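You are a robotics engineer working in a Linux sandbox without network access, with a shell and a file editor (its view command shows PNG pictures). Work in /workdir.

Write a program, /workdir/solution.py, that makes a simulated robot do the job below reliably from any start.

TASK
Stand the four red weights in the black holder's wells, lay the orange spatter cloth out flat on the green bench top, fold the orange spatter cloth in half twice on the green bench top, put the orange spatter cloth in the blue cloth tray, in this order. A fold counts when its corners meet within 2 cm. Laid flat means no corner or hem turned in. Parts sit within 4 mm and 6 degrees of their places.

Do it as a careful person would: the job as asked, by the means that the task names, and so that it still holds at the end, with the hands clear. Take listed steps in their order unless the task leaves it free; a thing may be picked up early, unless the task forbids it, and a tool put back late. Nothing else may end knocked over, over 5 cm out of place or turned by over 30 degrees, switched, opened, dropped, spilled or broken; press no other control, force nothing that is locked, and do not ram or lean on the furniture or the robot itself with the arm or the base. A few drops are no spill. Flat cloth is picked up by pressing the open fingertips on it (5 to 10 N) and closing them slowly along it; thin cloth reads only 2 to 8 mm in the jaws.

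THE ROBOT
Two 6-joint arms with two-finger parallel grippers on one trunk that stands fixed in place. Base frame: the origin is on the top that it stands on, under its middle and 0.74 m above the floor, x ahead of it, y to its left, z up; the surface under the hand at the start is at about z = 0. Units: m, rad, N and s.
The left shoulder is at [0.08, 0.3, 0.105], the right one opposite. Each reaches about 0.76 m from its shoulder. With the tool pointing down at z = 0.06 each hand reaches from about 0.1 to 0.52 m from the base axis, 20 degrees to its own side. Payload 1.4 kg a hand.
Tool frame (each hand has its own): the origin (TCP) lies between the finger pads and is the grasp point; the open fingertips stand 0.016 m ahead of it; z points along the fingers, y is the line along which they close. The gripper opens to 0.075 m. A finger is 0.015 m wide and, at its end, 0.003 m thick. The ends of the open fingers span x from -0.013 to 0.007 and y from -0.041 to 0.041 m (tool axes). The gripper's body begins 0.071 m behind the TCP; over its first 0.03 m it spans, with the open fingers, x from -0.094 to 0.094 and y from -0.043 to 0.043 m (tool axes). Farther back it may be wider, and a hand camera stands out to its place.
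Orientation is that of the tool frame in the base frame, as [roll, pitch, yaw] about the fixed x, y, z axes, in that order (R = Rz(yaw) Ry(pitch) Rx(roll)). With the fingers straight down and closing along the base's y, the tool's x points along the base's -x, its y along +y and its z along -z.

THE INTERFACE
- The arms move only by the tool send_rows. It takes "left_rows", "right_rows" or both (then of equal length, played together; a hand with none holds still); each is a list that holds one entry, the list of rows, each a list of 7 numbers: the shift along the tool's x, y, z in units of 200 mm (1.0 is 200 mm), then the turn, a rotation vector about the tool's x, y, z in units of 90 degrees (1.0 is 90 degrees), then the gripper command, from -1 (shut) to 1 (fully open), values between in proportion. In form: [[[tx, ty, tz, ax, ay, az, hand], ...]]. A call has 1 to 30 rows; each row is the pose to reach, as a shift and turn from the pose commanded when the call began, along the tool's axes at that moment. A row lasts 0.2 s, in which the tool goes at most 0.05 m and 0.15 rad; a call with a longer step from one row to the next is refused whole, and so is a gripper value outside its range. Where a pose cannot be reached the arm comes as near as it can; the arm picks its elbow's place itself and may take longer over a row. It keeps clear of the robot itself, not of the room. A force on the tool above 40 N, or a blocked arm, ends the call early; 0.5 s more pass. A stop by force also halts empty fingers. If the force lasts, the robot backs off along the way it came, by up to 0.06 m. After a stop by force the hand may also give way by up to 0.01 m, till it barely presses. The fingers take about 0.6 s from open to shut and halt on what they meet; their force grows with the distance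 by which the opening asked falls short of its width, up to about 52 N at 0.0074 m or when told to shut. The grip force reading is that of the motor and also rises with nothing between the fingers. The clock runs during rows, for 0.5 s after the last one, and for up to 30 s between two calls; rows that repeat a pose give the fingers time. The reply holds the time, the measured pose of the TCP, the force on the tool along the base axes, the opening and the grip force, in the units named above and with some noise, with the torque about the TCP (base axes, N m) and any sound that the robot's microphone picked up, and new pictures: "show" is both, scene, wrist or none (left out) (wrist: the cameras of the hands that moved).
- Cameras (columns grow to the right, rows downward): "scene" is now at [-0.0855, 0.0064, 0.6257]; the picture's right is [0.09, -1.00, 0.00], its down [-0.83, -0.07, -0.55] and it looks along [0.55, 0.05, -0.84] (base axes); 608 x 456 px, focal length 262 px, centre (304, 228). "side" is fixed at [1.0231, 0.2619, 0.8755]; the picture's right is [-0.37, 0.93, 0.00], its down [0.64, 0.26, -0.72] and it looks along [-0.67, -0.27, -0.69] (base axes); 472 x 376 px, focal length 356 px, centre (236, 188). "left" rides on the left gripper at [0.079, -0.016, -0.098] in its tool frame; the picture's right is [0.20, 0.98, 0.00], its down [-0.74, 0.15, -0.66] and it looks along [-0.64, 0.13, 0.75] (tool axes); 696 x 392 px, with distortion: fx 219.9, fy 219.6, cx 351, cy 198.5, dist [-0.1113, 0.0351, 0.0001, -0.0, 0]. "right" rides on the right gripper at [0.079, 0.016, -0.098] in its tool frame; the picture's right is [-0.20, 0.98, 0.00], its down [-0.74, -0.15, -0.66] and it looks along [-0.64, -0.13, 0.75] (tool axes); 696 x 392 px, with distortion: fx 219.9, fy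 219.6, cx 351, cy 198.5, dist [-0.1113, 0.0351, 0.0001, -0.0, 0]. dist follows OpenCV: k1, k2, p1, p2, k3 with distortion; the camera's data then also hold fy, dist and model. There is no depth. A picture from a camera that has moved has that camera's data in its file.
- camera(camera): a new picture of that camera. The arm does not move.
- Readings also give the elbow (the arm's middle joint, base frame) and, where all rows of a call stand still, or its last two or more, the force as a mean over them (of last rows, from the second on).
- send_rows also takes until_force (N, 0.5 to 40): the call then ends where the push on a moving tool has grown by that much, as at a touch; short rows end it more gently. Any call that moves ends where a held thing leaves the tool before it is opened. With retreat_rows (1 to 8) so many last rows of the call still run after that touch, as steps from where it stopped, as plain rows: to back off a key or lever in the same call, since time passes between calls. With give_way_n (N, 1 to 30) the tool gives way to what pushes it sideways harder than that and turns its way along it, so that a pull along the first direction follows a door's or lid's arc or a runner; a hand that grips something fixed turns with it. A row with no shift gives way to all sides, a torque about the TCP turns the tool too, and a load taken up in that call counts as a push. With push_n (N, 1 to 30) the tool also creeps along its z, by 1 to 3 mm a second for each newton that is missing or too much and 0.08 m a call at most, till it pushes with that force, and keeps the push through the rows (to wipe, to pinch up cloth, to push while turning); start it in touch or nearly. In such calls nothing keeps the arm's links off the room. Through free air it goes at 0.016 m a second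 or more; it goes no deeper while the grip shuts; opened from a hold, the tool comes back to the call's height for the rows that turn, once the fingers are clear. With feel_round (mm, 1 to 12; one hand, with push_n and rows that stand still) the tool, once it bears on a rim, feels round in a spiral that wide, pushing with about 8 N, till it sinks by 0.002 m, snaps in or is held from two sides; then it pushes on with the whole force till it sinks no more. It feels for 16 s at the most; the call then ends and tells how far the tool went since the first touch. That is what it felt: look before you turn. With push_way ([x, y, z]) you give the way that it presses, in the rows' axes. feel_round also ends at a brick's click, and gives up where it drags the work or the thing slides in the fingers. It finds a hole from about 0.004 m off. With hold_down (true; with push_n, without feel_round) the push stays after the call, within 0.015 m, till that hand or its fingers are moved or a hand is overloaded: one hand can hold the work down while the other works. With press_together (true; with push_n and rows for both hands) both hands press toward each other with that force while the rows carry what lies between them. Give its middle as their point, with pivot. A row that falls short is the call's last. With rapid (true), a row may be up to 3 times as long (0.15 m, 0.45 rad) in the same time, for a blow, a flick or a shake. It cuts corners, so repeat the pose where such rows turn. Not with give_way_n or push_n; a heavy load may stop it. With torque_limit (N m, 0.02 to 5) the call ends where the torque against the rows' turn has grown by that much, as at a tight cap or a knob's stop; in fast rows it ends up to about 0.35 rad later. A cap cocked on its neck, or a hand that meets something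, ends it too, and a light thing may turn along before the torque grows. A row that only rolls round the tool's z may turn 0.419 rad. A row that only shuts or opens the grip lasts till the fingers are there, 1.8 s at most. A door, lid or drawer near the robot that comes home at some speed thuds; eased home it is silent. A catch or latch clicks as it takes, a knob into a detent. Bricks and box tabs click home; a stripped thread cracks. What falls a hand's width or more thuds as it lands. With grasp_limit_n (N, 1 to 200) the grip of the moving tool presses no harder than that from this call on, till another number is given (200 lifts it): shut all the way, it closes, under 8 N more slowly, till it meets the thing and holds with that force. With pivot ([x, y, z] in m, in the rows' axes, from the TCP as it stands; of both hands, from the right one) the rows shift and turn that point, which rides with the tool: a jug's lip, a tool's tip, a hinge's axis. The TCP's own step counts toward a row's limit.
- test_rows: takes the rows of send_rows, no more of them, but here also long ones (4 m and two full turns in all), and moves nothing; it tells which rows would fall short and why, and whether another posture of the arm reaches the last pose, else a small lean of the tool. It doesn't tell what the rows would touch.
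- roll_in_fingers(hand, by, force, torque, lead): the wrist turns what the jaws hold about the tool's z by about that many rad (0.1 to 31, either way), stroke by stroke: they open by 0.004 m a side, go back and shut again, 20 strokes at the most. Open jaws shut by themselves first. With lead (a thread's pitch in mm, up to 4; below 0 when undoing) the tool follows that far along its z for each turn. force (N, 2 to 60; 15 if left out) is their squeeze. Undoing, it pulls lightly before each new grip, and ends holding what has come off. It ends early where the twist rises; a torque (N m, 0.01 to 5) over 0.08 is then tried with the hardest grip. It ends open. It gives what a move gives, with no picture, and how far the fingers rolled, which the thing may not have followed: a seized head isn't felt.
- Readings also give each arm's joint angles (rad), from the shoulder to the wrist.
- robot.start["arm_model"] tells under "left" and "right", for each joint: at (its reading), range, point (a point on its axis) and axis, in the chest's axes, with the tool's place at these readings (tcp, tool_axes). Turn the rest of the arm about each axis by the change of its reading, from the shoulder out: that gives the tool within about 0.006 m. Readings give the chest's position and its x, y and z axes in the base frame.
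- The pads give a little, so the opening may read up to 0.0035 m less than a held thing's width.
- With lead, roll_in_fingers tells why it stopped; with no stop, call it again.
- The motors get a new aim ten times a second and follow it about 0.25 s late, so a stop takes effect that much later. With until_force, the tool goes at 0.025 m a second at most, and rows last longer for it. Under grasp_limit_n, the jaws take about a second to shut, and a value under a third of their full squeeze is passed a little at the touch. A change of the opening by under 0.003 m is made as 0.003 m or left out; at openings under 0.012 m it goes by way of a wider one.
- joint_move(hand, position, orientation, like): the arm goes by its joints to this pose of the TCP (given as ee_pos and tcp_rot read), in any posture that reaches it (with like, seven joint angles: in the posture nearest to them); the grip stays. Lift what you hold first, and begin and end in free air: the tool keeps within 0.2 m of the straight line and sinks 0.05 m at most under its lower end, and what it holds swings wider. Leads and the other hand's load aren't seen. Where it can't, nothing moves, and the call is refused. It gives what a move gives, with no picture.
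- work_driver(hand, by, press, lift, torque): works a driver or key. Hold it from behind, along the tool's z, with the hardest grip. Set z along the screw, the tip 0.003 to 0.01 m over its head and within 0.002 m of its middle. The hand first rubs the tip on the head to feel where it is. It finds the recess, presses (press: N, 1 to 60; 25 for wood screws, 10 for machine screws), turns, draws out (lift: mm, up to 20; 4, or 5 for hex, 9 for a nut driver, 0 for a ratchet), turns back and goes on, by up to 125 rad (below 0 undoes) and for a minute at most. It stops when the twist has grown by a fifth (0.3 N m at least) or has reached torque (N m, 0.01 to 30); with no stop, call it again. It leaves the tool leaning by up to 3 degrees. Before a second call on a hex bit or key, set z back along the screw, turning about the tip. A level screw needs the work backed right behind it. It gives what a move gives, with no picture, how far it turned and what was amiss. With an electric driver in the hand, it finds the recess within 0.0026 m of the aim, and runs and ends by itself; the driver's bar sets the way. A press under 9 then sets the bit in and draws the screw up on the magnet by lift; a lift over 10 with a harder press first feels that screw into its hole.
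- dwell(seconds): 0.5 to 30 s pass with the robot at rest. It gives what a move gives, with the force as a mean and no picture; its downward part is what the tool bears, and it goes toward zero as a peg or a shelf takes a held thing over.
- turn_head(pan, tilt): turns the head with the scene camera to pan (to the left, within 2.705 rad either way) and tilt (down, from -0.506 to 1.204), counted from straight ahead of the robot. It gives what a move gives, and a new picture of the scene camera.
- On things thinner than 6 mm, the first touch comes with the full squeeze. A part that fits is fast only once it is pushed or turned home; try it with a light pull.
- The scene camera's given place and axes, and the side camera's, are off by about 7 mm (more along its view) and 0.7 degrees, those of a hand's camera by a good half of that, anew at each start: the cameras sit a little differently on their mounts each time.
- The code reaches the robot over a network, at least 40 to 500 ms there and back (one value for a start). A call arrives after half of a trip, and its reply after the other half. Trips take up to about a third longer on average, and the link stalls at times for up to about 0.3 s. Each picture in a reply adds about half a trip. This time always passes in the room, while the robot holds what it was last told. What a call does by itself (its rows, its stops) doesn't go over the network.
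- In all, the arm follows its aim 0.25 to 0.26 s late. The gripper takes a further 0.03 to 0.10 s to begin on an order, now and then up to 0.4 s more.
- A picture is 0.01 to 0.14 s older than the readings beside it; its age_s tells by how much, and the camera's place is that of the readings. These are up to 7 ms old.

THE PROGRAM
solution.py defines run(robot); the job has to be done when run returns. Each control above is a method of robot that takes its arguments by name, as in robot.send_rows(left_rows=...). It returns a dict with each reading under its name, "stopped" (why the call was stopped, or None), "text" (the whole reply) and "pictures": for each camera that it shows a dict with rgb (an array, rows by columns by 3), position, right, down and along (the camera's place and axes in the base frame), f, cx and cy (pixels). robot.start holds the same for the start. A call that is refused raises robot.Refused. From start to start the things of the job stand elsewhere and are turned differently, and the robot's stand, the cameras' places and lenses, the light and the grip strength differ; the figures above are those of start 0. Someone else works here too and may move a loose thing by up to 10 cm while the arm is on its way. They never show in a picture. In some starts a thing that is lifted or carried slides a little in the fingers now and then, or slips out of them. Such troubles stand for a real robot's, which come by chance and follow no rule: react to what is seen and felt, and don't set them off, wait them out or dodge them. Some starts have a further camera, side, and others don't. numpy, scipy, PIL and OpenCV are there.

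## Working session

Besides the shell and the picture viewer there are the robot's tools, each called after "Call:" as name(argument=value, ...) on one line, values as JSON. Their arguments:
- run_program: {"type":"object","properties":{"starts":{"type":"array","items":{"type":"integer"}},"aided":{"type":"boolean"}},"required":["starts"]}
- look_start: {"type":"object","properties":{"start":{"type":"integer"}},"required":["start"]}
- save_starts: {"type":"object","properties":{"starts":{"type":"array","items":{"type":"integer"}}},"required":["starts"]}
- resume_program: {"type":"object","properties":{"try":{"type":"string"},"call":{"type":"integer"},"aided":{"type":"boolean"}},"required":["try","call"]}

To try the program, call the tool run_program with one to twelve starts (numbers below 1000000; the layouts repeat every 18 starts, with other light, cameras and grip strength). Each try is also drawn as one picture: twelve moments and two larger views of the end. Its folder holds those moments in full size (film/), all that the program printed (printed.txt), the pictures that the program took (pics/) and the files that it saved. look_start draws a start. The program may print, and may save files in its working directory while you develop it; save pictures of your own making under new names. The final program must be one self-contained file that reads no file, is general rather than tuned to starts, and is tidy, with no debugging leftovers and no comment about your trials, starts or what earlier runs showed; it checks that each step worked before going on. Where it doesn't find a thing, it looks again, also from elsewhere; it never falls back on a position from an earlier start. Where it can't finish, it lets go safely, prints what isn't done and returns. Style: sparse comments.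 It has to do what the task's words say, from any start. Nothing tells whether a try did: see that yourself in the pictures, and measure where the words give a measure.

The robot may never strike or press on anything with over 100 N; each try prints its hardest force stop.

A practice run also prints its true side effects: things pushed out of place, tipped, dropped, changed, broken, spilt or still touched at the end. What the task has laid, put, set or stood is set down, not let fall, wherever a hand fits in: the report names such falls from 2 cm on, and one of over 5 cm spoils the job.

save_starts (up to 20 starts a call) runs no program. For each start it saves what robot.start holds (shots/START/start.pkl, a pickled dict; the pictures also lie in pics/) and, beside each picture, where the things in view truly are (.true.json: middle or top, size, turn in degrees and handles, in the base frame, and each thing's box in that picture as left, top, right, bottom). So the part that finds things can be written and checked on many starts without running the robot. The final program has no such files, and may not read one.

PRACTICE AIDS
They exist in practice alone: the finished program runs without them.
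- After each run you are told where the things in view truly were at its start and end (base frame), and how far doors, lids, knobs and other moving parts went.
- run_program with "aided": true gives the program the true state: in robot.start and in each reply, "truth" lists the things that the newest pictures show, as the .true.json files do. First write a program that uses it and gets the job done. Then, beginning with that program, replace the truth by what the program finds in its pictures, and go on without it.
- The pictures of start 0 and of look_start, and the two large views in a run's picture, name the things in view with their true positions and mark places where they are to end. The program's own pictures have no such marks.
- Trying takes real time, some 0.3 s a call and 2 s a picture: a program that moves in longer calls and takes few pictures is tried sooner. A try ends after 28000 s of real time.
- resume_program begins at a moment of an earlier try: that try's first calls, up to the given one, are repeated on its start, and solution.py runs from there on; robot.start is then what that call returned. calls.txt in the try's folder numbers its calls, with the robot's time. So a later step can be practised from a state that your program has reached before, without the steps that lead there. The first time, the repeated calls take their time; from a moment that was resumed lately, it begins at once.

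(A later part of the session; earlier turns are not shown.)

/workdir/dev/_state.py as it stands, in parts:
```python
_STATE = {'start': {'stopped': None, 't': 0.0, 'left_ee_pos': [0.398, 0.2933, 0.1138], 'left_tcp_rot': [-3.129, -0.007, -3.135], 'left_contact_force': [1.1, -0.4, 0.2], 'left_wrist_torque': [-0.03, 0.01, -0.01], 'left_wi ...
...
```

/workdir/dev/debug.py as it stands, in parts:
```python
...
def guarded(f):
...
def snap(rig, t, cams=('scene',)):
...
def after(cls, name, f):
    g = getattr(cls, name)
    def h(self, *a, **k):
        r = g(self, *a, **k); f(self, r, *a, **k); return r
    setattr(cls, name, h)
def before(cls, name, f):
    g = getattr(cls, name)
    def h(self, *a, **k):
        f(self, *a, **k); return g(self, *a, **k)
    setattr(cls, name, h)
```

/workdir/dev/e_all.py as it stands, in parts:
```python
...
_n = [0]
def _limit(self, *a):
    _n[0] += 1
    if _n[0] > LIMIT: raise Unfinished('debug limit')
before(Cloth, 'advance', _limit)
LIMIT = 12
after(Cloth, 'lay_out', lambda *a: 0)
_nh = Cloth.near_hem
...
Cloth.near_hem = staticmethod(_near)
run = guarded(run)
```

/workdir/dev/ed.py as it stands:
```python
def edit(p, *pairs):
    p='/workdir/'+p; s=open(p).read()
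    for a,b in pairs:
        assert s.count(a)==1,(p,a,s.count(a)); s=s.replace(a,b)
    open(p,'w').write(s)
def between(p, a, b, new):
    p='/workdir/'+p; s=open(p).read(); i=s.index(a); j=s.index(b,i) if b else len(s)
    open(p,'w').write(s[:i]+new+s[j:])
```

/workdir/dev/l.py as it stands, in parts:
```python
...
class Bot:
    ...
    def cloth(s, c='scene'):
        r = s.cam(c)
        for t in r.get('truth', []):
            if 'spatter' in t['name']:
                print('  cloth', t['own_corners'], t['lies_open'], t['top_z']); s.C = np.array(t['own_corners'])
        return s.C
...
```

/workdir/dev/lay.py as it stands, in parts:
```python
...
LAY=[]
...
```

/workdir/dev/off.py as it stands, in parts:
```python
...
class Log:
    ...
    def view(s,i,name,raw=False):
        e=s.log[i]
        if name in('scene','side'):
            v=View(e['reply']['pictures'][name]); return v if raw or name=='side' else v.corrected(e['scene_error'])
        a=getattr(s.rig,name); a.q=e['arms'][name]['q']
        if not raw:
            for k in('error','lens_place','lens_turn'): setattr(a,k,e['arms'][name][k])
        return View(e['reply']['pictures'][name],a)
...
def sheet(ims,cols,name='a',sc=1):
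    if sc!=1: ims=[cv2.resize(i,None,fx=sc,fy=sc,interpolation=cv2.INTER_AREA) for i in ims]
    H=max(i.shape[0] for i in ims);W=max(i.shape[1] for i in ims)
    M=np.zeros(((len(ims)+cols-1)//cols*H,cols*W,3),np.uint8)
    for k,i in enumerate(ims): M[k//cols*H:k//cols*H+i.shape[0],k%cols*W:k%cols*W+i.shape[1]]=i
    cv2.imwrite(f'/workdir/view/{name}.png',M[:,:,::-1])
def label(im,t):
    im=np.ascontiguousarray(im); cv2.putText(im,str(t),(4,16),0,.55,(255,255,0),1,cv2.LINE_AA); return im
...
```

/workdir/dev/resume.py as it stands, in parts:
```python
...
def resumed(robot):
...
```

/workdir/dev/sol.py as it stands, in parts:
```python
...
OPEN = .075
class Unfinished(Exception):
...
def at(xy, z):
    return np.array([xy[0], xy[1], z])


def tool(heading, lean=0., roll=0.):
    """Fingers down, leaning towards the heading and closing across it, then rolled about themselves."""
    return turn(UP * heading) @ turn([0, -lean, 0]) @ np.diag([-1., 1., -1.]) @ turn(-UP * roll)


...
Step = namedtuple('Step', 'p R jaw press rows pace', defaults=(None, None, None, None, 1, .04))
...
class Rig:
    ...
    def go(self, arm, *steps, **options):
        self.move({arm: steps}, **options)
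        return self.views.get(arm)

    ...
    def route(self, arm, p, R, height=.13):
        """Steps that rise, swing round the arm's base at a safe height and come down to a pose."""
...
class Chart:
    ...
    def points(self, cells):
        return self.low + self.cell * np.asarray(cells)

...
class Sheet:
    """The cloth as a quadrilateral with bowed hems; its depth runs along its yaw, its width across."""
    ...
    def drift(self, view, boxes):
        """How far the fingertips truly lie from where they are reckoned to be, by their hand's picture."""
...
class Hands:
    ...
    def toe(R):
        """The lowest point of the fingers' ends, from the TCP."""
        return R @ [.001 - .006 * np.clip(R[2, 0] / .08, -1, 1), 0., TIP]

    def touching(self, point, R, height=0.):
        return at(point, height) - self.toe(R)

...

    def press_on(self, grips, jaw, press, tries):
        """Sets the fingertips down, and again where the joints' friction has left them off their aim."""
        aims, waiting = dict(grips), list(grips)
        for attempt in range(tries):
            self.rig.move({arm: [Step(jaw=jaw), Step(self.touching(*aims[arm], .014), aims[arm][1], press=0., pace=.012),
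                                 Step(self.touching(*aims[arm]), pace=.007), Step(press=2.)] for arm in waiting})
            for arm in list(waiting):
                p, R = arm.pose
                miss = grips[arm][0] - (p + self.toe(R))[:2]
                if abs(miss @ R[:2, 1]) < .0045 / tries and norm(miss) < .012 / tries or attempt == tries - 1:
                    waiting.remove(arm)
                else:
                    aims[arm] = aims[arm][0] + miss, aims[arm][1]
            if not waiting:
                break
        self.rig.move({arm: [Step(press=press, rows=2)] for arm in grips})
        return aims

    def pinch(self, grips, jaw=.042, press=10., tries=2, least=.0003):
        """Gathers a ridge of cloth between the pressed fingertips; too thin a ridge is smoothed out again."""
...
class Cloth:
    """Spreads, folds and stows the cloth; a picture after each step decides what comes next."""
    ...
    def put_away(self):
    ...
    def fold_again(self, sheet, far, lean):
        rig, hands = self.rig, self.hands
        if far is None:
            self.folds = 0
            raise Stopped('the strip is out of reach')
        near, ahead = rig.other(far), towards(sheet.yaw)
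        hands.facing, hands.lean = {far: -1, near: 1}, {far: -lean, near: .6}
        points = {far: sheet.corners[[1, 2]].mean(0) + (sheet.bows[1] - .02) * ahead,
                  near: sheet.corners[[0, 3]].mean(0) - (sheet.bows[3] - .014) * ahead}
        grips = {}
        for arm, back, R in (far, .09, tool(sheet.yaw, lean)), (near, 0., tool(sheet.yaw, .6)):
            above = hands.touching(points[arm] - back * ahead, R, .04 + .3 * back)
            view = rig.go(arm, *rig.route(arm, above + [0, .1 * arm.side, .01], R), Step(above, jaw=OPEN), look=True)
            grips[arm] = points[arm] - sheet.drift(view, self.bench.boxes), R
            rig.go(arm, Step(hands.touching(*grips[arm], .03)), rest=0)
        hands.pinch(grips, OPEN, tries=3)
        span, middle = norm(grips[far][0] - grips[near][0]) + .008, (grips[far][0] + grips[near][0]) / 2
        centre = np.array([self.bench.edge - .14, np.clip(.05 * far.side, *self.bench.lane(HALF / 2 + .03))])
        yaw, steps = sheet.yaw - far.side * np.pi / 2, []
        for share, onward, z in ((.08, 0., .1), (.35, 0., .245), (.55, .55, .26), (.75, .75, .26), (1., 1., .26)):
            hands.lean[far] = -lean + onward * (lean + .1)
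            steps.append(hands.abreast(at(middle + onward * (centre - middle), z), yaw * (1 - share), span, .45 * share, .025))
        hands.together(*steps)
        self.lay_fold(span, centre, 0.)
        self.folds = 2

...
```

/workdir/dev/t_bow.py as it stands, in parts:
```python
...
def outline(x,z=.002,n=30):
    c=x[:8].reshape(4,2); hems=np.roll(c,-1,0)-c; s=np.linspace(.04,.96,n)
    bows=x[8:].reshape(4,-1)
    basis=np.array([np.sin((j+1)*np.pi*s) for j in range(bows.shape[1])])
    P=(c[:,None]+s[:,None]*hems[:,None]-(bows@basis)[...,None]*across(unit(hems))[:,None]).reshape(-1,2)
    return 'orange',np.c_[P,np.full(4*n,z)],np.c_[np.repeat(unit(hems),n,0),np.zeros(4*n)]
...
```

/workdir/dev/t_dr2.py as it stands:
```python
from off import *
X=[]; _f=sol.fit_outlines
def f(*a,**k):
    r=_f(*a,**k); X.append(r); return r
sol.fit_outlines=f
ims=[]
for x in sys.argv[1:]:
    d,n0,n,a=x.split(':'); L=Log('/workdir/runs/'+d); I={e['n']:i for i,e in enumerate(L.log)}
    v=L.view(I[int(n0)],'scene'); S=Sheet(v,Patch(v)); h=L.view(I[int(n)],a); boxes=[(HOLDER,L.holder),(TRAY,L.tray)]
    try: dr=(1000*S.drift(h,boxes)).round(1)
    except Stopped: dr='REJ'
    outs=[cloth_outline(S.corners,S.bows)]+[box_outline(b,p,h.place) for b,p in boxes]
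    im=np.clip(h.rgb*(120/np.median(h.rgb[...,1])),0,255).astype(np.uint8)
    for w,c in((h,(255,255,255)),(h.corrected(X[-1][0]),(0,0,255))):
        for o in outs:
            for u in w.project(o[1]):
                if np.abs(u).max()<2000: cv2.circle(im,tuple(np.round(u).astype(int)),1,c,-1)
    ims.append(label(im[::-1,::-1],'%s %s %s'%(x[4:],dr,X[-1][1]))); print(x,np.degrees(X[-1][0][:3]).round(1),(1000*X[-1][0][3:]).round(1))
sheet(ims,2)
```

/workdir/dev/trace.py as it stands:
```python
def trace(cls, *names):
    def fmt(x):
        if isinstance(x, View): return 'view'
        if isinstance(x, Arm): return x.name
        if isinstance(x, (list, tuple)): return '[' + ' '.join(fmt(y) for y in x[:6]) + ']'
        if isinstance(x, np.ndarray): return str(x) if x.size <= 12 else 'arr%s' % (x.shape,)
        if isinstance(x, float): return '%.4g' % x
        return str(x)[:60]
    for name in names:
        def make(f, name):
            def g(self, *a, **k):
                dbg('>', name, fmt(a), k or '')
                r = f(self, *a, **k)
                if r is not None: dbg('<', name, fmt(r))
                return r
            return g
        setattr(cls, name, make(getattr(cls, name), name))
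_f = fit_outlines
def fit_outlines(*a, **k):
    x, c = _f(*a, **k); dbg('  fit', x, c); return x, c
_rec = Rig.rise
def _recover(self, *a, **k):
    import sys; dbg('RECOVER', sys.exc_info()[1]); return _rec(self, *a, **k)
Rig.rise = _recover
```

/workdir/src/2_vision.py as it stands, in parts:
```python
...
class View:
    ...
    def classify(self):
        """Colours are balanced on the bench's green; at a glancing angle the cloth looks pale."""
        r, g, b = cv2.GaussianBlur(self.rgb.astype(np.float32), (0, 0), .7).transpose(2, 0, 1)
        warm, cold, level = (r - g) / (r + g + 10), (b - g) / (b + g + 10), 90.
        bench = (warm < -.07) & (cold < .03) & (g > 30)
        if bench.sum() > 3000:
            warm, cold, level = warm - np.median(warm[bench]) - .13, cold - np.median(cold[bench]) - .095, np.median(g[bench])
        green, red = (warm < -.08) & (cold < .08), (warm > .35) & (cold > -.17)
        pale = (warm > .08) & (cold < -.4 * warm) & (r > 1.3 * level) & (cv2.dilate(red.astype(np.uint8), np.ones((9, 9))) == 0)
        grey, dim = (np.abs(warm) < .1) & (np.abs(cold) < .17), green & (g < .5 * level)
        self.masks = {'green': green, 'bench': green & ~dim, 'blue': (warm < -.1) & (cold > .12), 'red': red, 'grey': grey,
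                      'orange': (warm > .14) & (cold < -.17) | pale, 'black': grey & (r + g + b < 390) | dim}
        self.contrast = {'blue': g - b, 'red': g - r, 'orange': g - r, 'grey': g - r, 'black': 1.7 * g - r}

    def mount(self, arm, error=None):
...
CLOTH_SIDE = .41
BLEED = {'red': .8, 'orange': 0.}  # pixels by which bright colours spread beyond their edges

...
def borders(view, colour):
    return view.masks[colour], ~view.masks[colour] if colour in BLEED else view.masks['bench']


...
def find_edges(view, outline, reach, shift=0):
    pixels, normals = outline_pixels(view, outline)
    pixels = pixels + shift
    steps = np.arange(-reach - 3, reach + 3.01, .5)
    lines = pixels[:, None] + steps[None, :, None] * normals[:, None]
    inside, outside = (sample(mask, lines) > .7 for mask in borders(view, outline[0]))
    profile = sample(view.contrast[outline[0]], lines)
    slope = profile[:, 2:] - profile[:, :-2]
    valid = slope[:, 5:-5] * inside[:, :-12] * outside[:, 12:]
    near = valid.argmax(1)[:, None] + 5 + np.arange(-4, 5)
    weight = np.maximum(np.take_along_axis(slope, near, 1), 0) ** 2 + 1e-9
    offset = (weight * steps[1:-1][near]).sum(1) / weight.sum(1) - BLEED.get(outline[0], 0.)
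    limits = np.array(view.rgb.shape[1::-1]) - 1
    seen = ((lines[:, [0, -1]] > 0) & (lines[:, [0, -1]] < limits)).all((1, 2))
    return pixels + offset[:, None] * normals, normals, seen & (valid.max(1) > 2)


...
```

View /workdir/view/b.png

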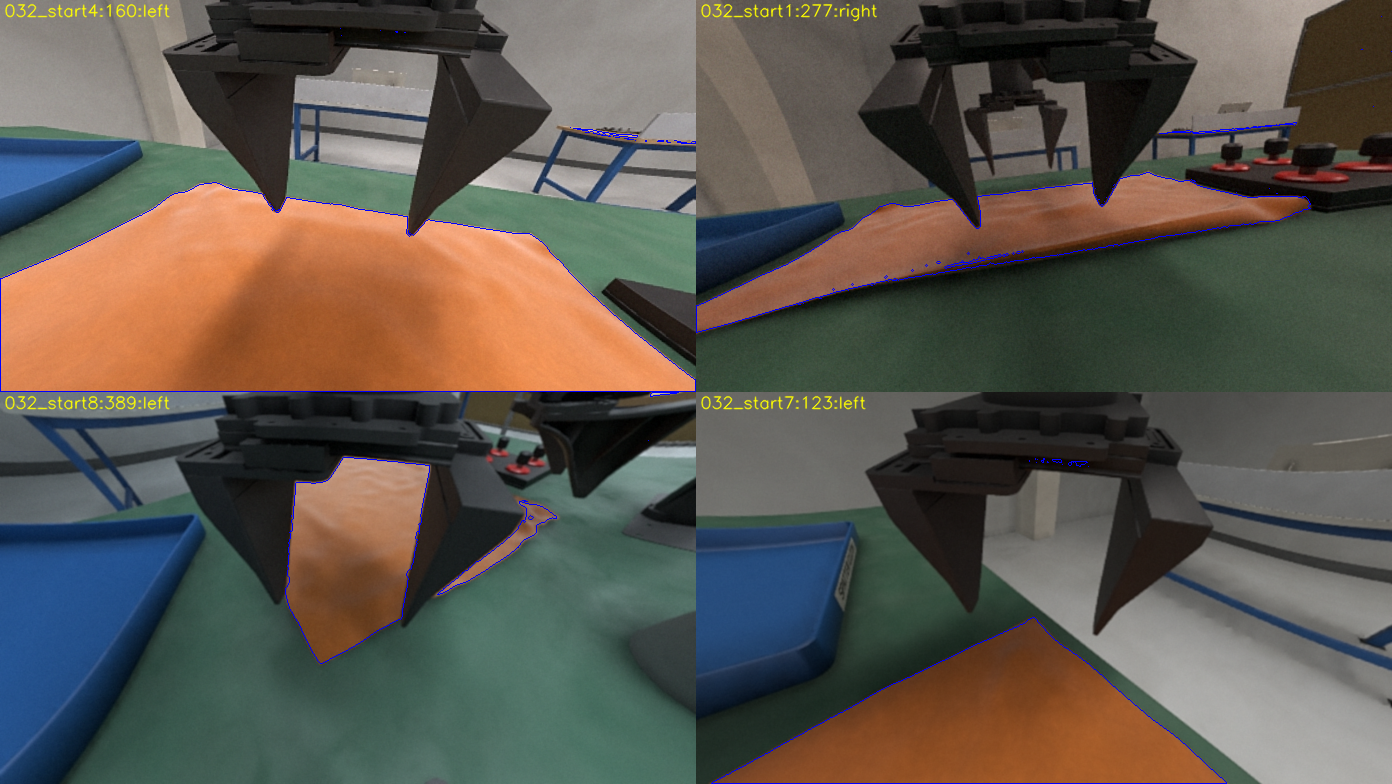

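View /workdir/view/a.png

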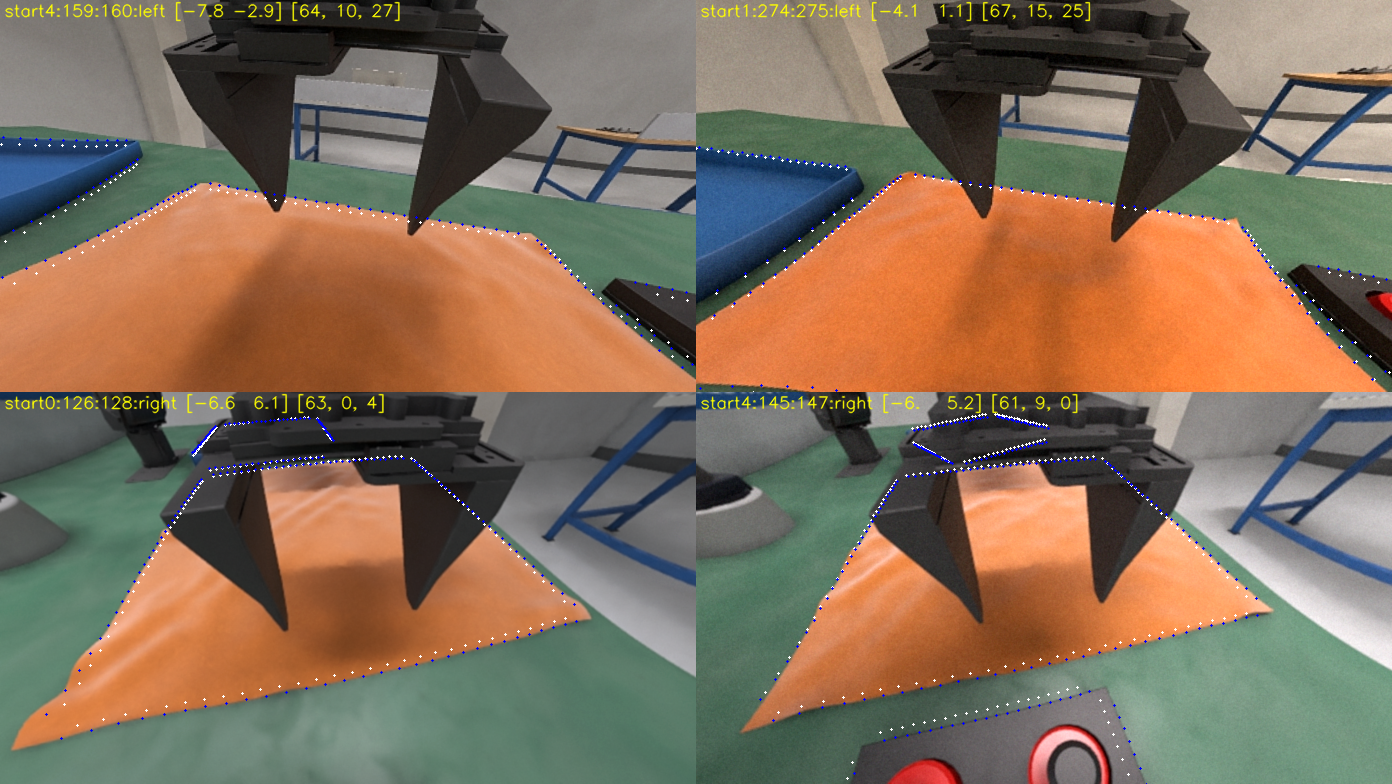

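```bash
cd /workdir/dev && cat > /tmp/p3.py <<'E'
from ed import *
edit('src/2_vision.py', ("""    return view.masks[colour], ~view.masks[colour] if colour in BLEED else view.masks['bench']
""", """    return view.masks[colour], ~view.masks['red'] if colour == 'red' else view.masks['ground' if colour == 'orange' else 'bench']
"""),
("""        self.masks = {'green': green, 'bench': green & ~dim, 'blue': (warm < -.1) & (cold > .12), 'red': red, 'grey': grey,
                      'orange': (warm > .14) & (cold < -.17) | pale, 'black': grey & (r + g + b < 390) | dim}
""", """        self.masks = {'green': green, 'bench': green & ~dim, 'blue': (warm < -.1) & (cold > .12), 'red': red, 'grey': grey,
                      'orange': (warm > .14) & (cold < -.17) | pale, 'black': grey & (r + g + b < 390) | dim,
                      'ground': (warm < -.04) | (warm < .06) & (g > level)}
"""),
("BLEED = {'red': .8, 'orange': 0.}  # pixels by which bright colours spread beyond their edges", "RED_BLEED = .8  # pixels by which red spreads beyond its edges"),
("- BLEED.get(outline[0], 0.)", "- RED_BLEED * (outline[0] == 'red')"))
E
PYTHONPATH=. python3 /tmp/p3.py; ./build.sh; python3 t_dr2.py 032_start6:244:246:left 032_start17:246:248:right 032_start0:126:128:right 032_start4:145:147:right;  python3 t_dr.py '032*' | awk '!s[$1 $3 $4 $5]++' | grep -E "d\[4.*w\[(4|39).*hand \[ ?0.3[4-9]|d\[2" | cut -c1-200
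```

```text
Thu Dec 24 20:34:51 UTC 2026
032_start6:244:246:left [ 0.2 -1.5 -1.2] [-12.1   6.4   5.2]
032_start17:246:248:right [-0.2  0.8  0.6] [ 8.3 -0.5  6.2]
032_start0:126:128:right [0.9 1.5 0.6] [13.7 -2.6  6.9]
032_start4:145:147:right [0.8 0.3 0.1] [ 7.9 -1.1  4.7]
/032_start0 126/128 left d[409. 409.] w[409. 402.] flaw 6 hand [0.374 0.166 0.064] drift [-5.  -6.7][64] drift [-3.6 -5.8][64, 17, 13] turned [2. 4.]
/032_start0 126/128 right d[409. 409.] w[409. 402.] flaw 6 hand [ 0.368 -0.198  0.064] drift [-0.7  5.9][57] drift [-9.   6.2][60, 0, 4] turned [6. 4.]
/032_start1 259/261 left d[411. 412.] w[411. 409.] flaw 11 hand [0.37  0.177 0.064] drift [-9.  -2.3][54] drift [-3.4 -2. ][56, 0, 15] turned [13.  3.]
/032_start1 259/261 right d[411. 412.] w[411. 409.] flaw 11 hand [ 0.37  -0.191  0.063] drift [0.8 4.8][68] drift [-5.   4.6][65, 6, 18] turned [13.  2.]
/032_start1 274/275 left d[209. 212.] w[419. 416.] flaw 10 hand [ 0.334 -0.02   0.084] drift [-3.   2.5][67] drift [-4.1  1.1][67, 15, 25]
/032_start1 274/277 right d[209. 212.] w[419. 416.] flaw 10 hand [ 0.251 -0.018  0.052] drift [-6.3  6.8][80] drift [-7.5 -1. ][77, 12, 15]
032_start17 246/248 left d[408. 412.] w[406. 405.] flaw 12 hand [0.367 0.16  0.063] drift [-9.1 -5.1][58] drift [-6.8 -4.8][57, 0, 12] turned [5. 2.]
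032_start17 246/248 right d[408. 412.] w[406. 405.] flaw 12 hand [ 0.376 -0.203  0.062] drift [-5.2  4.4][65] drift [-5.4  4.4][66, 14, 0] turned [3. 3.]
/032_start2 57/58 left d[262. 272.] w[156. 120.] flaw 27 hand [0.222 0.023 0.065] drift [  4.4 -15.2][55] drift [  6.5 -15.8][51, 0, 23]
/032_start2 57/66 right d[262. 272.] w[156. 120.] flaw 27 hand [0.407 0.009 0.06 ] REJ[0] REJ[0, 0, 26]
/032_start4 109/111 left d[413. 414.] w[411. 405.] flaw 9 hand [0.368 0.126 0.064] drift [-11.5  -3.6][61] drift [-12.6  -3.6][61, 13, 1] turned [9. 2.]
/032_start4 109/111 right d[413. 414.] w[411. 405.] flaw 9 hand [ 0.358 -0.242  0.064] drift [-10.    5.6][55] drift [-5.9  5. ][54, 8, 0] turned [1. 1.]
/032_start4 159/160 left d[222. 220.] w[416. 418.] flaw 4 hand [ 0.34  -0.069  0.08 ] drift [-5.3 -8.9][62] drift [-7.9 -2.9][63, 10, 28]
/032_start6 244/246 left d[409. 416.] w[404. 411.] flaw 8 hand [0.35  0.367 0.064] drift [ -6.9 -10.5][55] drift [ -5.6 -10.4][55, 0, 19] turned [8. 9.]
/032_start6 244/246 right d[409. 416.] w[404. 411.] flaw 8 hand [0.379 0.001 0.061] drift [5.  4.8][61] drift [-7.8  4.3][62, 16, 23] turned [18.  7.]
/032_start6 268/270 left d[408. 416.] w[404. 411.] flaw 8 hand [0.351 0.368 0.062] drift [ -2.4 -10. ][55] drift [ -4.2 -10.2][55, 0, 19] turned [ 8. 10.]
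/032_start6 268/270 right d[408. 416.] w[404. 411.] flaw 8 hand [ 0.379 -0.     0.061] drift [5.7 5. ][61] drift [-8.2  4.5][64, 17, 22] turned [14.  7.]
/032_start9 219/221 left d[414. 408.] w[407. 405.] flaw 5 hand [0.358 0.189 0.065] drift [ 0.7 -9.9][63] drift [ 0.7 -9.9][63, 0, 0] turned [2. 5.]
/032_start9 219/221 right d[414. 408.] w[407. 405.] flaw 5 hand [ 0.369 -0.176  0.063] drift [-6.1  5. ][53] drift [-0.3  4.4][54, 11, 0] turned [3. 4.]
```

View /workdir/view/a.png

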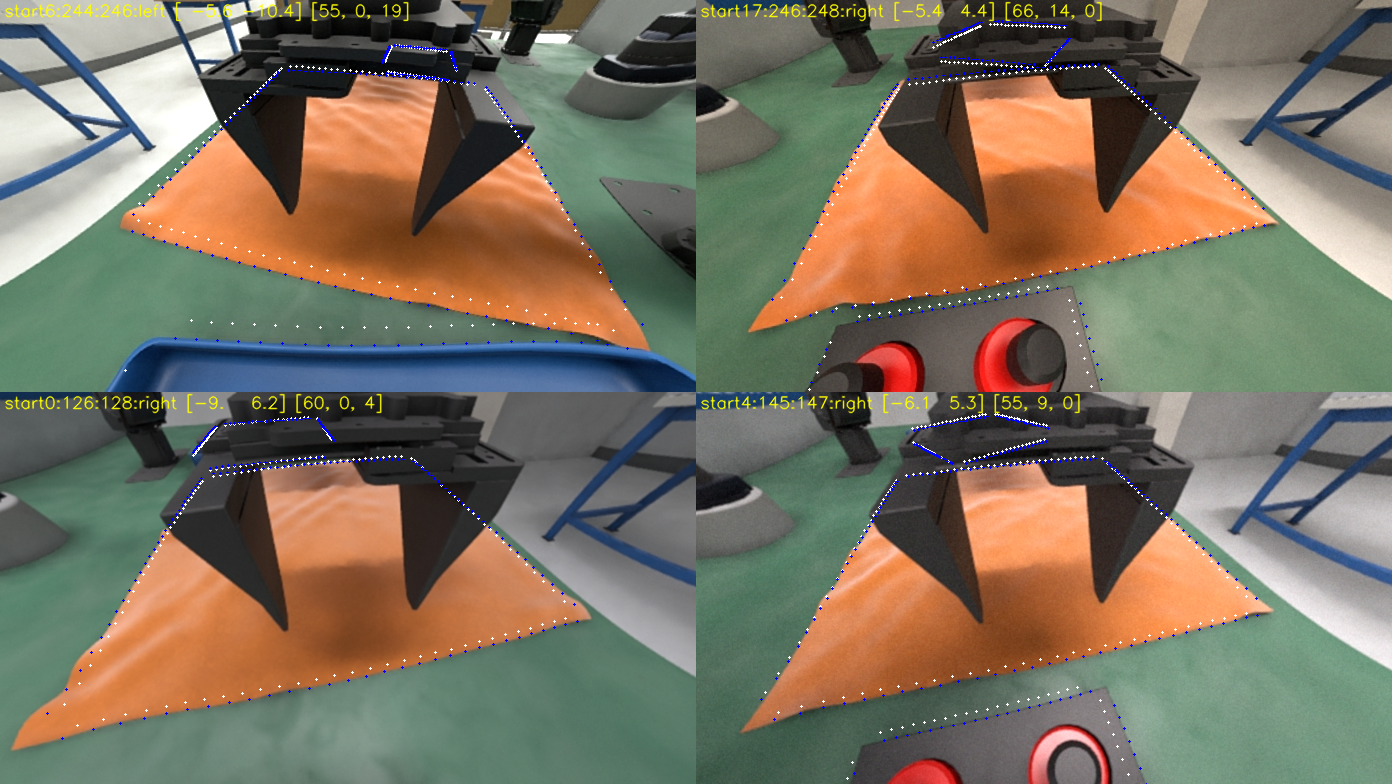

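```bash
cd /workdir/dev && cat > /tmp/p4.py <<'E'
from ed import *
between('src/6_cloth.py', "        grips = {}\n        for arm, back, R in", "        hands.pinch(grips, OPEN, tries=3)", '''        view = hands.come_in(near, points[near], tool(sheet.yaw, .3), .07)
        grips = {near: (points[near] - sheet.drift(view, self.bench.boxes), tool(sheet.yaw, .6))}
        rig.go(near, *rig.route(near, at(near.base + [.28, 0], .14), tool(0., .2)), rest=0)
        view = hands.come_in(far, points[far] - .09 * ahead, tool(sheet.yaw, lean), .067)
        grips[far] = points[far] - sheet.drift(view, self.bench.boxes), tool(sheet.yaw, lean)
        rig.go(far, Step(hands.touching(*grips[far], .03)), rest=0)
        hands.come_in(near, *grips[near], .035)
''')
edit('src/5_hands.py', ("""    def press_on(self""", """    def come_in(self, arm, point, R, height):
        \"\"\"Brings one open hand over a point from its own side; gives its picture.\"\"\"
        above = self.touching(point, R, height)
        return self.rig.go(arm, *self.rig.route(arm, above + [0, .1 * arm.side, .01], R), Step(above, jaw=OPEN), look=True)

    def press_on(self"""))
edit('dev/e_all.py', ("""    if _n[0] > LIMIT: raise Unfinished('debug limit')
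""", """    if _n[0] > LIMIT or _T['t'] > TMAX: raise Unfinished('debug limit')
"""), ("LIMIT = 12\n", "LIMIT = 24; TMAX = 620\n"),
("run = guarded(run)", '''_dr = Sheet.drift
def _drift(self, view, boxes):
    try: alt = _dr(self, view, [])
    except Stopped: alt = None
    r = _dr(self, view, boxes); dbg('   DRIFT', r, 'cloth only', alt, 'hand', view.hand[0]); return r
Sheet.drift = _drift
after(Sheet, 'turned_in', lambda s, r, v, k: dbg('   TURNED', k, round(1000 * r)))
def _caller(names):
    import sys
    f = sys._getframe()
    while f:
        if f.f_code.co_name in names: return f.f_code.co_name
        f = f.f_back
def _touched(self, r, grips, *a):
    for arm, (p, R) in grips.items():
        q, Q = arm.pose; dbg('   PRESSED', arm.name, 'miss', np.round(1000 * (p - (q + self.toe(Q))[:2]), 1), 'aim shift', np.round(1000 * (r[arm][0] - p), 1))
    if _caller(('fold_once', 'fold_again')): snap(self.rig, 'pressed')
after(Hands, 'press_on', _touched)
def _pinch_done(self, r, *a, **k):
    if _caller(('fold_once', 'fold_again', 'stow')): snap(self.rig, 'pinched')
after(Hands, 'pinch', _pinch_done)
before(Cloth, 'lay_fold', lambda s, *a: snap(s.rig, 'hanging'))
def _resumed_run(robot):
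    rig, bench = resumed(robot); cloth = Cloth(rig, bench); cloth.folds = _STATE['extra'].get('folds', 0)
    for a in rig.arms: a.adrift = False
    global TMAX; TMAX += _T['t']
    cloth.put_away(); print('Done.')
run = guarded(_resumed_run if '_STATE' in globals() else run)'''))
E
PYTHONPATH=. python3 /tmp/p4.py; sed -i 's/LIMIT = 24; TMAX = 620/LIMIT = 24; TMAX = 620/' e_all.py; echo "LIMIT = 6" > e_lim.py; python3 resume.py 032_start4 145 dev/trace.py dev/e_all.py dev/e_lim.py; python3 -m pyflakes sol.py 2>/dev/null | head
```

```text
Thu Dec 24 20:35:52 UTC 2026
```

Call:
resume_program(try="032_start4", call=145, aided=true)

```text
start 4: the program ran to its end; ended at 494 s after 53 calls; force stops 0; side effects: none; picture: runs/036_start4/film.png
truly, at the start (base frame, m): red cloth weight middle [0.549, -0.44, 0.023], turned 17.0 degrees; red cloth weight middle [0.456, -0.284, 0.023], turned -47.0 degrees; red cloth weight middle [0.447, -0.485, 0.023], turned 80.0 degrees; red cloth weight middle [0.358, -0.237, 0.023], turned -52.0 degrees; orange spatter cloth middle [0.274, 0.051, 0.023], its own corners [[0.292, -0.084, 0.001], [0.354, 0.044, 0.005], [0.164, 0.094, 0.001], [0.285, -0.023, 0.044]], 18% lying open; green bench top top [0.235, 0.0, 0.0], turned 90.0 degrees; cloth tray top [0.325, 0.366, 0.004], turned 119.0 degrees; blue cloth tray middle [0.325, 0.366, 0.015], turned 119.0 degrees
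truly, at the end (base frame, m): red cloth weight middle [0.346, -0.396, 0.028], turned 15.0 degrees; red cloth weight middle [0.272, -0.396, 0.028], turned -68.0 degrees; red cloth weight middle [0.345, -0.323, 0.028], turned 101.0 degrees; red cloth weight middle [0.272, -0.322, 0.028], turned -69.0 degrees; orange spatter cloth middle [0.343, 0.354, 0.012], its own corners [[0.363, 0.49, 0.005], [0.353, 0.491, 0.005], [0.435, 0.397, 0.005], [0.348, 0.473, 0.005]], 23% lying open; green bench top top [0.235, 0.0, 0.0], turned 90.0 degrees; cloth tray top [0.325, 0.366, 0.004], turned 119.0 degrees; blue cloth tray middle [0.325, 0.366, 0.015], turned 119.0 degrees
Done.
```

```bash
cd /workdir; grep -v "  fit\|held\|TEXT" runs/036_start4/dbg.txt | cut -c1-210
```

```text
[146 0]    true resumed [[0.155, -0.257, 0.001], [0.569, -0.266, 0.003], [0.582, 0.146, 0.001], [0.17, 0.148, 0.001]]
[147 0]    TRUE [[0.155, -0.257, 0.001], [0.569, -0.266, 0.003], [0.582, 0.146, 0.001], [0.17, 0.148, 0.001]] 0.98 gaps [405 412 412 414 575 587]
[147 0]    SHEET c [ 0.3651 -0.0579] yaw -0.02 d [0.4132 0.4142] w [0.4111 0.4047] flaw 0.0089 area 0.992
[147 0] > shift [<<run_path>.Sheet object at 0x7fa5d3e7e3c0> [ 0.358  -0.0578] 0 0.02] 
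[147 0] < shift False
[149 376]    DRIFT [-0.0119 -0.0044] cloth only [-0.0117 -0.0044] hand [0.3705 0.1242 0.0636]
[149 376]    TURNED 2 8
[149 376]    TURNED 3 2
[149 376]    DRIFT [-0.0056  0.0051] cloth only [-0.0093  0.0057] hand [ 0.3593 -0.2419  0.064 ]
[149 376]    TURNED 0 2
[149 376]    TURNED 1 2
[149 376] > fold_once [<<run_path>.Sheet object at 0x7fa5d3e7e3c0> {<<run_path>.Arm object at 0x7fa5d3e7d7f0>: (array([0.3732, ] 
[149 376] > strip_place [] 
[149 376] < strip_place [[ 0.335  -0.0728] 0]
[149 376]    PINCH left [0.3732 0.1263] facing 1 head -1.59 z [ 0.  0. -1.] [0.441 0.438 0.21  0.204]
[149 376]    PINCH right [ 0.361  -0.2418] facing 1 head 1.55 z [ 0.  0. -1.] [0.207 0.209 0.446 0.434]
[153 384]    PRESSED left miss [0.1 0.6] aim shift [3.4 1.2]
[153 384]    PRESSED right miss [1.2 0.2] aim shift [ 0.5 -0.4]
[154 384]    true pressed [[0.155, -0.257, 0.001], [0.569, -0.266, 0.003], [0.582, 0.146, 0.001], [0.17, 0.148, 0.001]] 0.98
[158 390]    true pinched [[0.169, -0.263, 0.001], [0.547, -0.266, 0.003], [0.558, 0.15, 0.001], [0.191, 0.152, 0.001]] 0.9
[160 393]    true hanging [[0.413, -0.266, 0.064], [0.416, -0.261, 0.063], [0.425, 0.154, 0.062], [0.38, 0.135, 0.077]] 0.1
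[160 393] > lay_fold [0.3783 [ 0.335  -0.0727] 0] 
[166 413]    TRUE [[0.436, -0.275, 0.003], [0.438, -0.273, 0.005], [0.437, 0.142, 0.001], [0.422, 0.138, 0.001]] 0.5 gaps [  3  16 411 413 415 417]
[166 413]    SHEET c [ 0.335 -0.069] yaw 0.01 d [0.2006 0.2034] w [0.4167 0.4126] flaw 0.0065 area 0.490
[166 413] > fold_again [<<run_path>.Sheet object at 0x7fa5d3e539d0> left 0.4] 
[167 418]    DRIFT [-0.0077  0.0071] cloth only [-0.0079  0.0043] hand [ 0.2549 -0.0707  0.0836]
[169 427]    DRIFT [-0.0076 -0.0035] cloth only [-0.0062 -0.0081] hand [ 0.3266 -0.0686  0.082 ]
[171 431]    PINCH right [ 0.2622 -0.0775] facing 1 head 0.01 z [ 0.5646  0.0056 -0.8253] [0.263 0.263 0.281 0.268]
[171 431]    PINCH left [ 0.4253 -0.064 ] facing -1 head 0.01 z [ 0.3894  0.0039 -0.9211] [0.211 0.209 0.206 0.202]
[173 435]    PRESSED right miss [ 0.5 -0.2] aim shift [0. 0.]
[173 435]    PRESSED left miss [-0.4 -1.6] aim shift [0. 0.]
[174 435]    true pressed [[0.436, -0.275, 0.003], [0.438, -0.273, 0.005], [0.437, 0.142, 0.001], [0.422, 0.137, 0.001]] 0.5
[178 441]    true pinched [[0.444, -0.237, 0.002], [0.449, -0.223, 0.004], [0.445, 0.102, 0.001], [0.429, 0.099, 0.001]] 0.41
[180 446]    true hanging [[0.482, 0.137, 0.071], [0.484, 0.146, 0.091], [0.47, 0.141, 0.071], [0.475, 0.134, 0.074]] 0.07
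[180 446] > lay_fold [0.1717 [0.448 0.041] 0] 
[186 464]    TRUE [[0.545, 0.131, 0.005], [0.531, 0.138, 0.008], [0.539, 0.14, 0.001], [0.538, 0.13, 0.003]] 0.26 gaps [ 7 10 11 12 12 16]
[186 464]    SHEET c [0.4348 0.0414] yaw -0.05 d [0.1941 0.2116] w [0.2088 0.2077] flaw 0.0071 area 0.253
[186 464] > is_stowed [<<run_path>.Patch object at 0x7fa5d333de10> <<run_path>.Sheet object at 0x7fa5d3e53c50>] 
[186 464] < is_stowed False
[186 464] > stow [<<run_path>.Sheet object at 0x7fa5d3e53c50>] 
[187 470]    DRIFT [ 0.0029 -0.0056] cloth only [ 0.0005 -0.0098] hand [0.4345 0.083  0.071 ]
[187 470]    PINCH left [0.4341 0.089 ] facing -1 head -0.05 z [ 0.  0. -1.] [0.119 0.109 0.117 0.112]
[189 474]    PRESSED left miss [ 3.6 -0.6] aim shift [0. 0.]
[193 480]    true pinched [[0.538, 0.134, 0.01], [0.522, 0.137, 0.006], [0.53, 0.145, 0.001], [0.532, 0.129, 0.003]] 0.22
[198 493]    TRUE [[0.363, 0.49, 0.005], [0.353, 0.491, 0.005], [0.435, 0.397, 0.005], [0.348, 0.473, 0.005]] 0.23 gaps [ 10  19  23 116 118 125]
[198 493]    SHEET c [0.3493 0.3593] yaw 0.57 d [0.1912 0.1875] w [0.2185 0.1802] flaw 0.0257 area 0.216
[198 493] > is_stowed [<<run_path>.Patch object at 0x7fa5d333dbf0> <<run_path>.Sheet object at 0x7fa5d3295e00>] 
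[198 493] < is_stowed True
[198 493] real 329
```

```bash
cd /workdir && ls runs/036_start4 runs/036_start4/film; tail -14 runs/036_start4/calls.txt | cut -c1-150; cd dev; python3 -c "
from off import *
L=Log('/workdir/runs/036_start4'); ims=[]
for i,e in enumerate(L.log):
    if e['n']>=186:
        for c in e['reply'].get('pictures',{}):
            im=e['reply']['pictures'][c]['rgb']
            ims.append(label(cv2.resize(im[100:330,60:400],None,fx=2,fy=2,interpolation=cv2.INTER_CUBIC) if c=='scene' else im[::-1,::-1],e['n']))
sheet(ims,2)"
```

```text
runs/036_start4:
calls.txt
dbg.txt
film
film.png
log.pkl
pics
printed.txt
solution.py

runs/036_start4/film:
00_367s.png
01_367s.png
02_368s.png
03_384s.png
04_393s.png
05_413s.png
06_435s.png
07_441s.png
08_465s.png
09_480s.png
10_494s.png
11_494s.png
185 464.5 s send_rows
186 464.6 s camera
187 470.2 s send_rows
188 472.7 s send_rows
189 473.9 s send_rows
190 477.4 s send_rows
191 478.4 s send_rows
192 479.9 s send_rows
193 480.0 s camera
194 480.2 s camera
195 487.0 s send_rows
196 490.6 s send_rows
197 493.4 s send_rows
198 493.5 s camera
```

View /workdir/view/a.png

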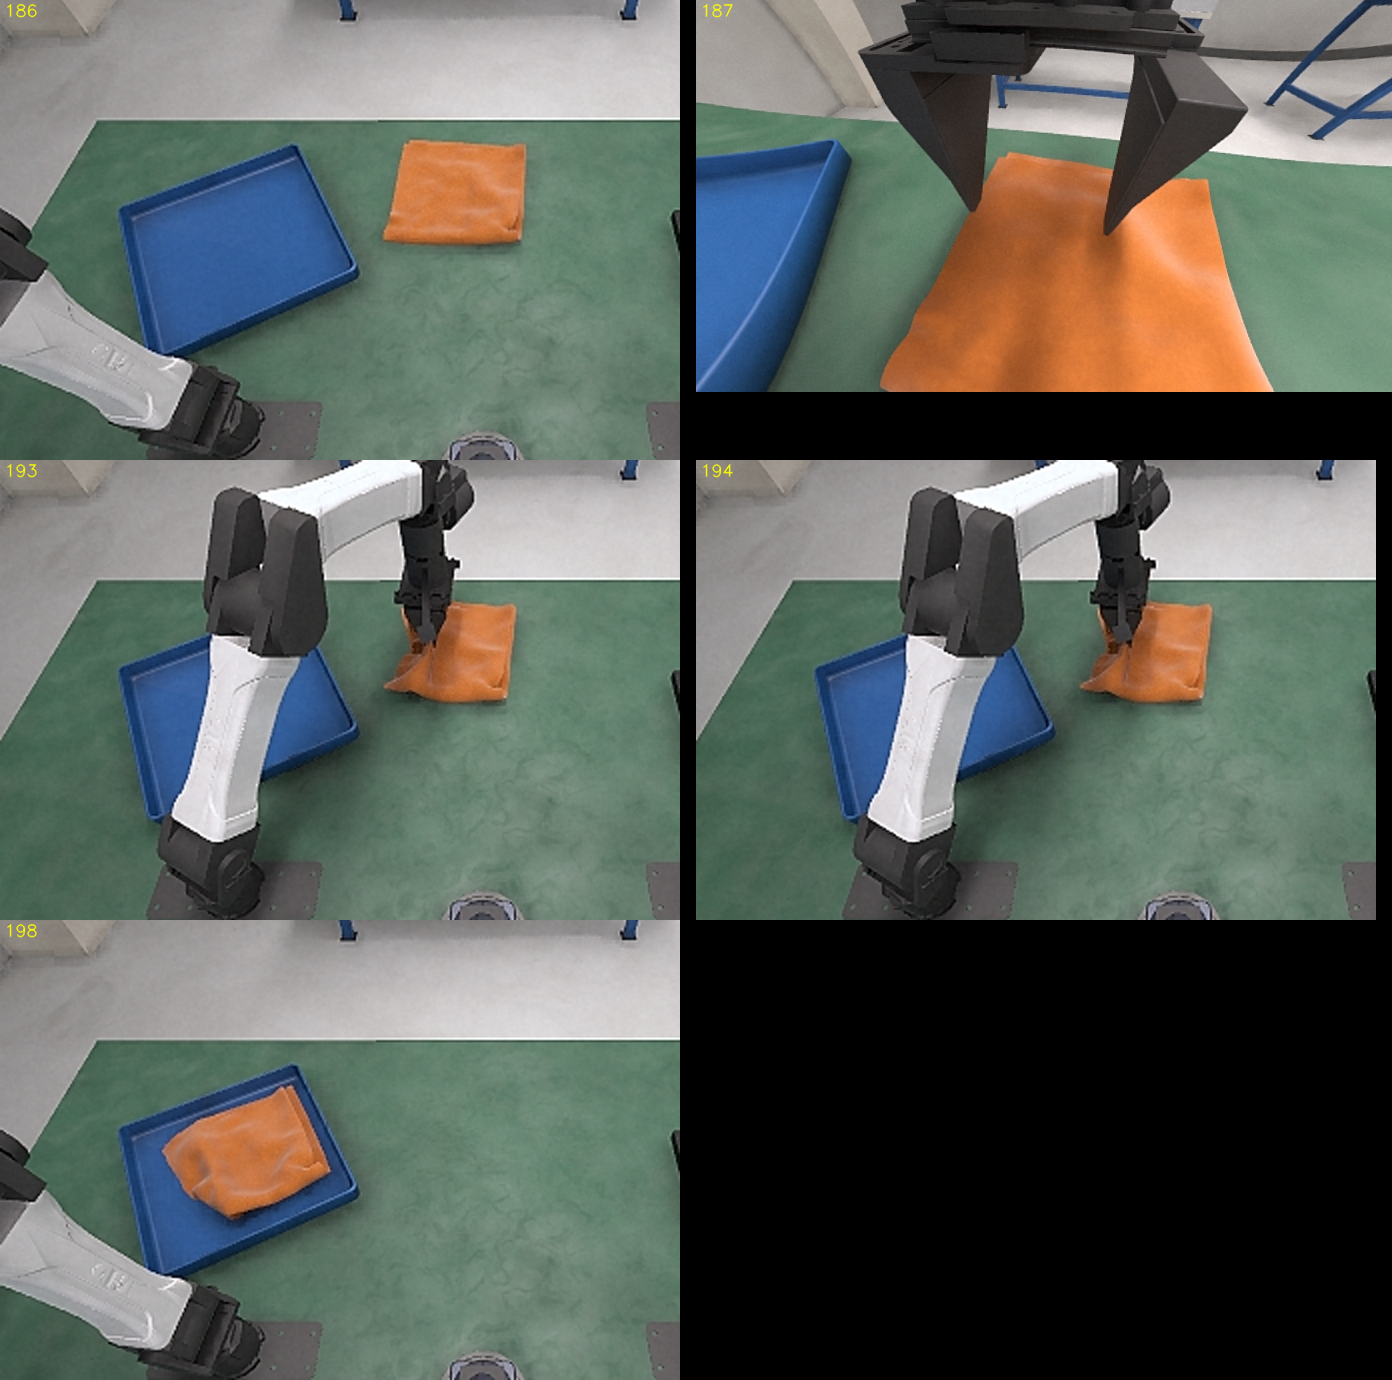

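```bash
cd /workdir/dev; grep "held" ../runs/036_start4/dbg.txt | tail -3; grep -i "held\|true" ../runs/030_start16/dbg.txt | cut -c1-170 | tail; python3 -c "
from off import *
from lay import LAY
L=Log('/workdir/runs/030_start16'); ims=[]
for i,e in enumerate(L.log):
    for c in e['reply'].get('pictures',{}):
        im=e['reply']['pictures'][c]['rgb']
        if c=='scene': ims.append(label(cv2.resize(im[100:330,60:400],None,fx=1.5,fy=1.5,interpolation=cv2.INTER_CUBIC),e['n']))
sheet(ims[-6:],3)
print(LAY[0].keys())
for s in range(18): print(s,np.round(LAY[s]['tray'][:2],3),round(np.degrees(LAY[s]['tray'][2])%90),np.round(LAY[s]['holder'][:2],3),LAY[s]['far'])
"
```

```text
[182 455]    held [('left', 0.0036), ('right', 0.0034)]
[192 480]    held [('left', 0.011)]
[195 487]    held [('left', 0.0106)]
dict_keys(['tray', 'holder', 'far'])
0 [0.287 0.364] 1 [ 0.31 -0.36] 0.595
1 [0.263 0.353] 1 [ 0.31 -0.31] 0.595
2 [0.286 0.501] 5 [ 0.31 -0.31] 0.595
3 [0.323 0.399] 11 [ 0.26 -0.36] 0.5449999999999999
4 [0.325 0.366] 29 [ 0.31 -0.36] 0.595
5 [0.339 0.357] 70 [ 0.31 -0.41] 0.595
6 [0.274 0.555] 15 [ 0.31 -0.11] 0.595
7 [0.32  0.396] 83 [ 0.31 -0.31] 0.595
8 [0.377 0.435] 60 [ 0.31 -0.31] 0.595
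9 [0.351 0.439] 0 [ 0.31 -0.31] 0.595
10 [0.293 0.488] 77 [ 0.31 -0.31] 0.595
11 [0.357 0.269] 3 [ 0.26 -0.36] 0.5449999999999999
12 [0.334 0.397] 25 [ 0.31 -0.31] 0.595
13 [0.295 0.495] 19 [ 0.31 -0.31] 0.595
14 [0.33  0.337] 67 [ 0.31 -0.41] 0.595
15 [0.36  0.459] 76 [ 0.31 -0.31] 0.595
16 [0.318 0.458] 2 [ 0.31 -0.31] 0.595
17 [0.389 0.381] 62 [ 0.31 -0.31] 0.595
```

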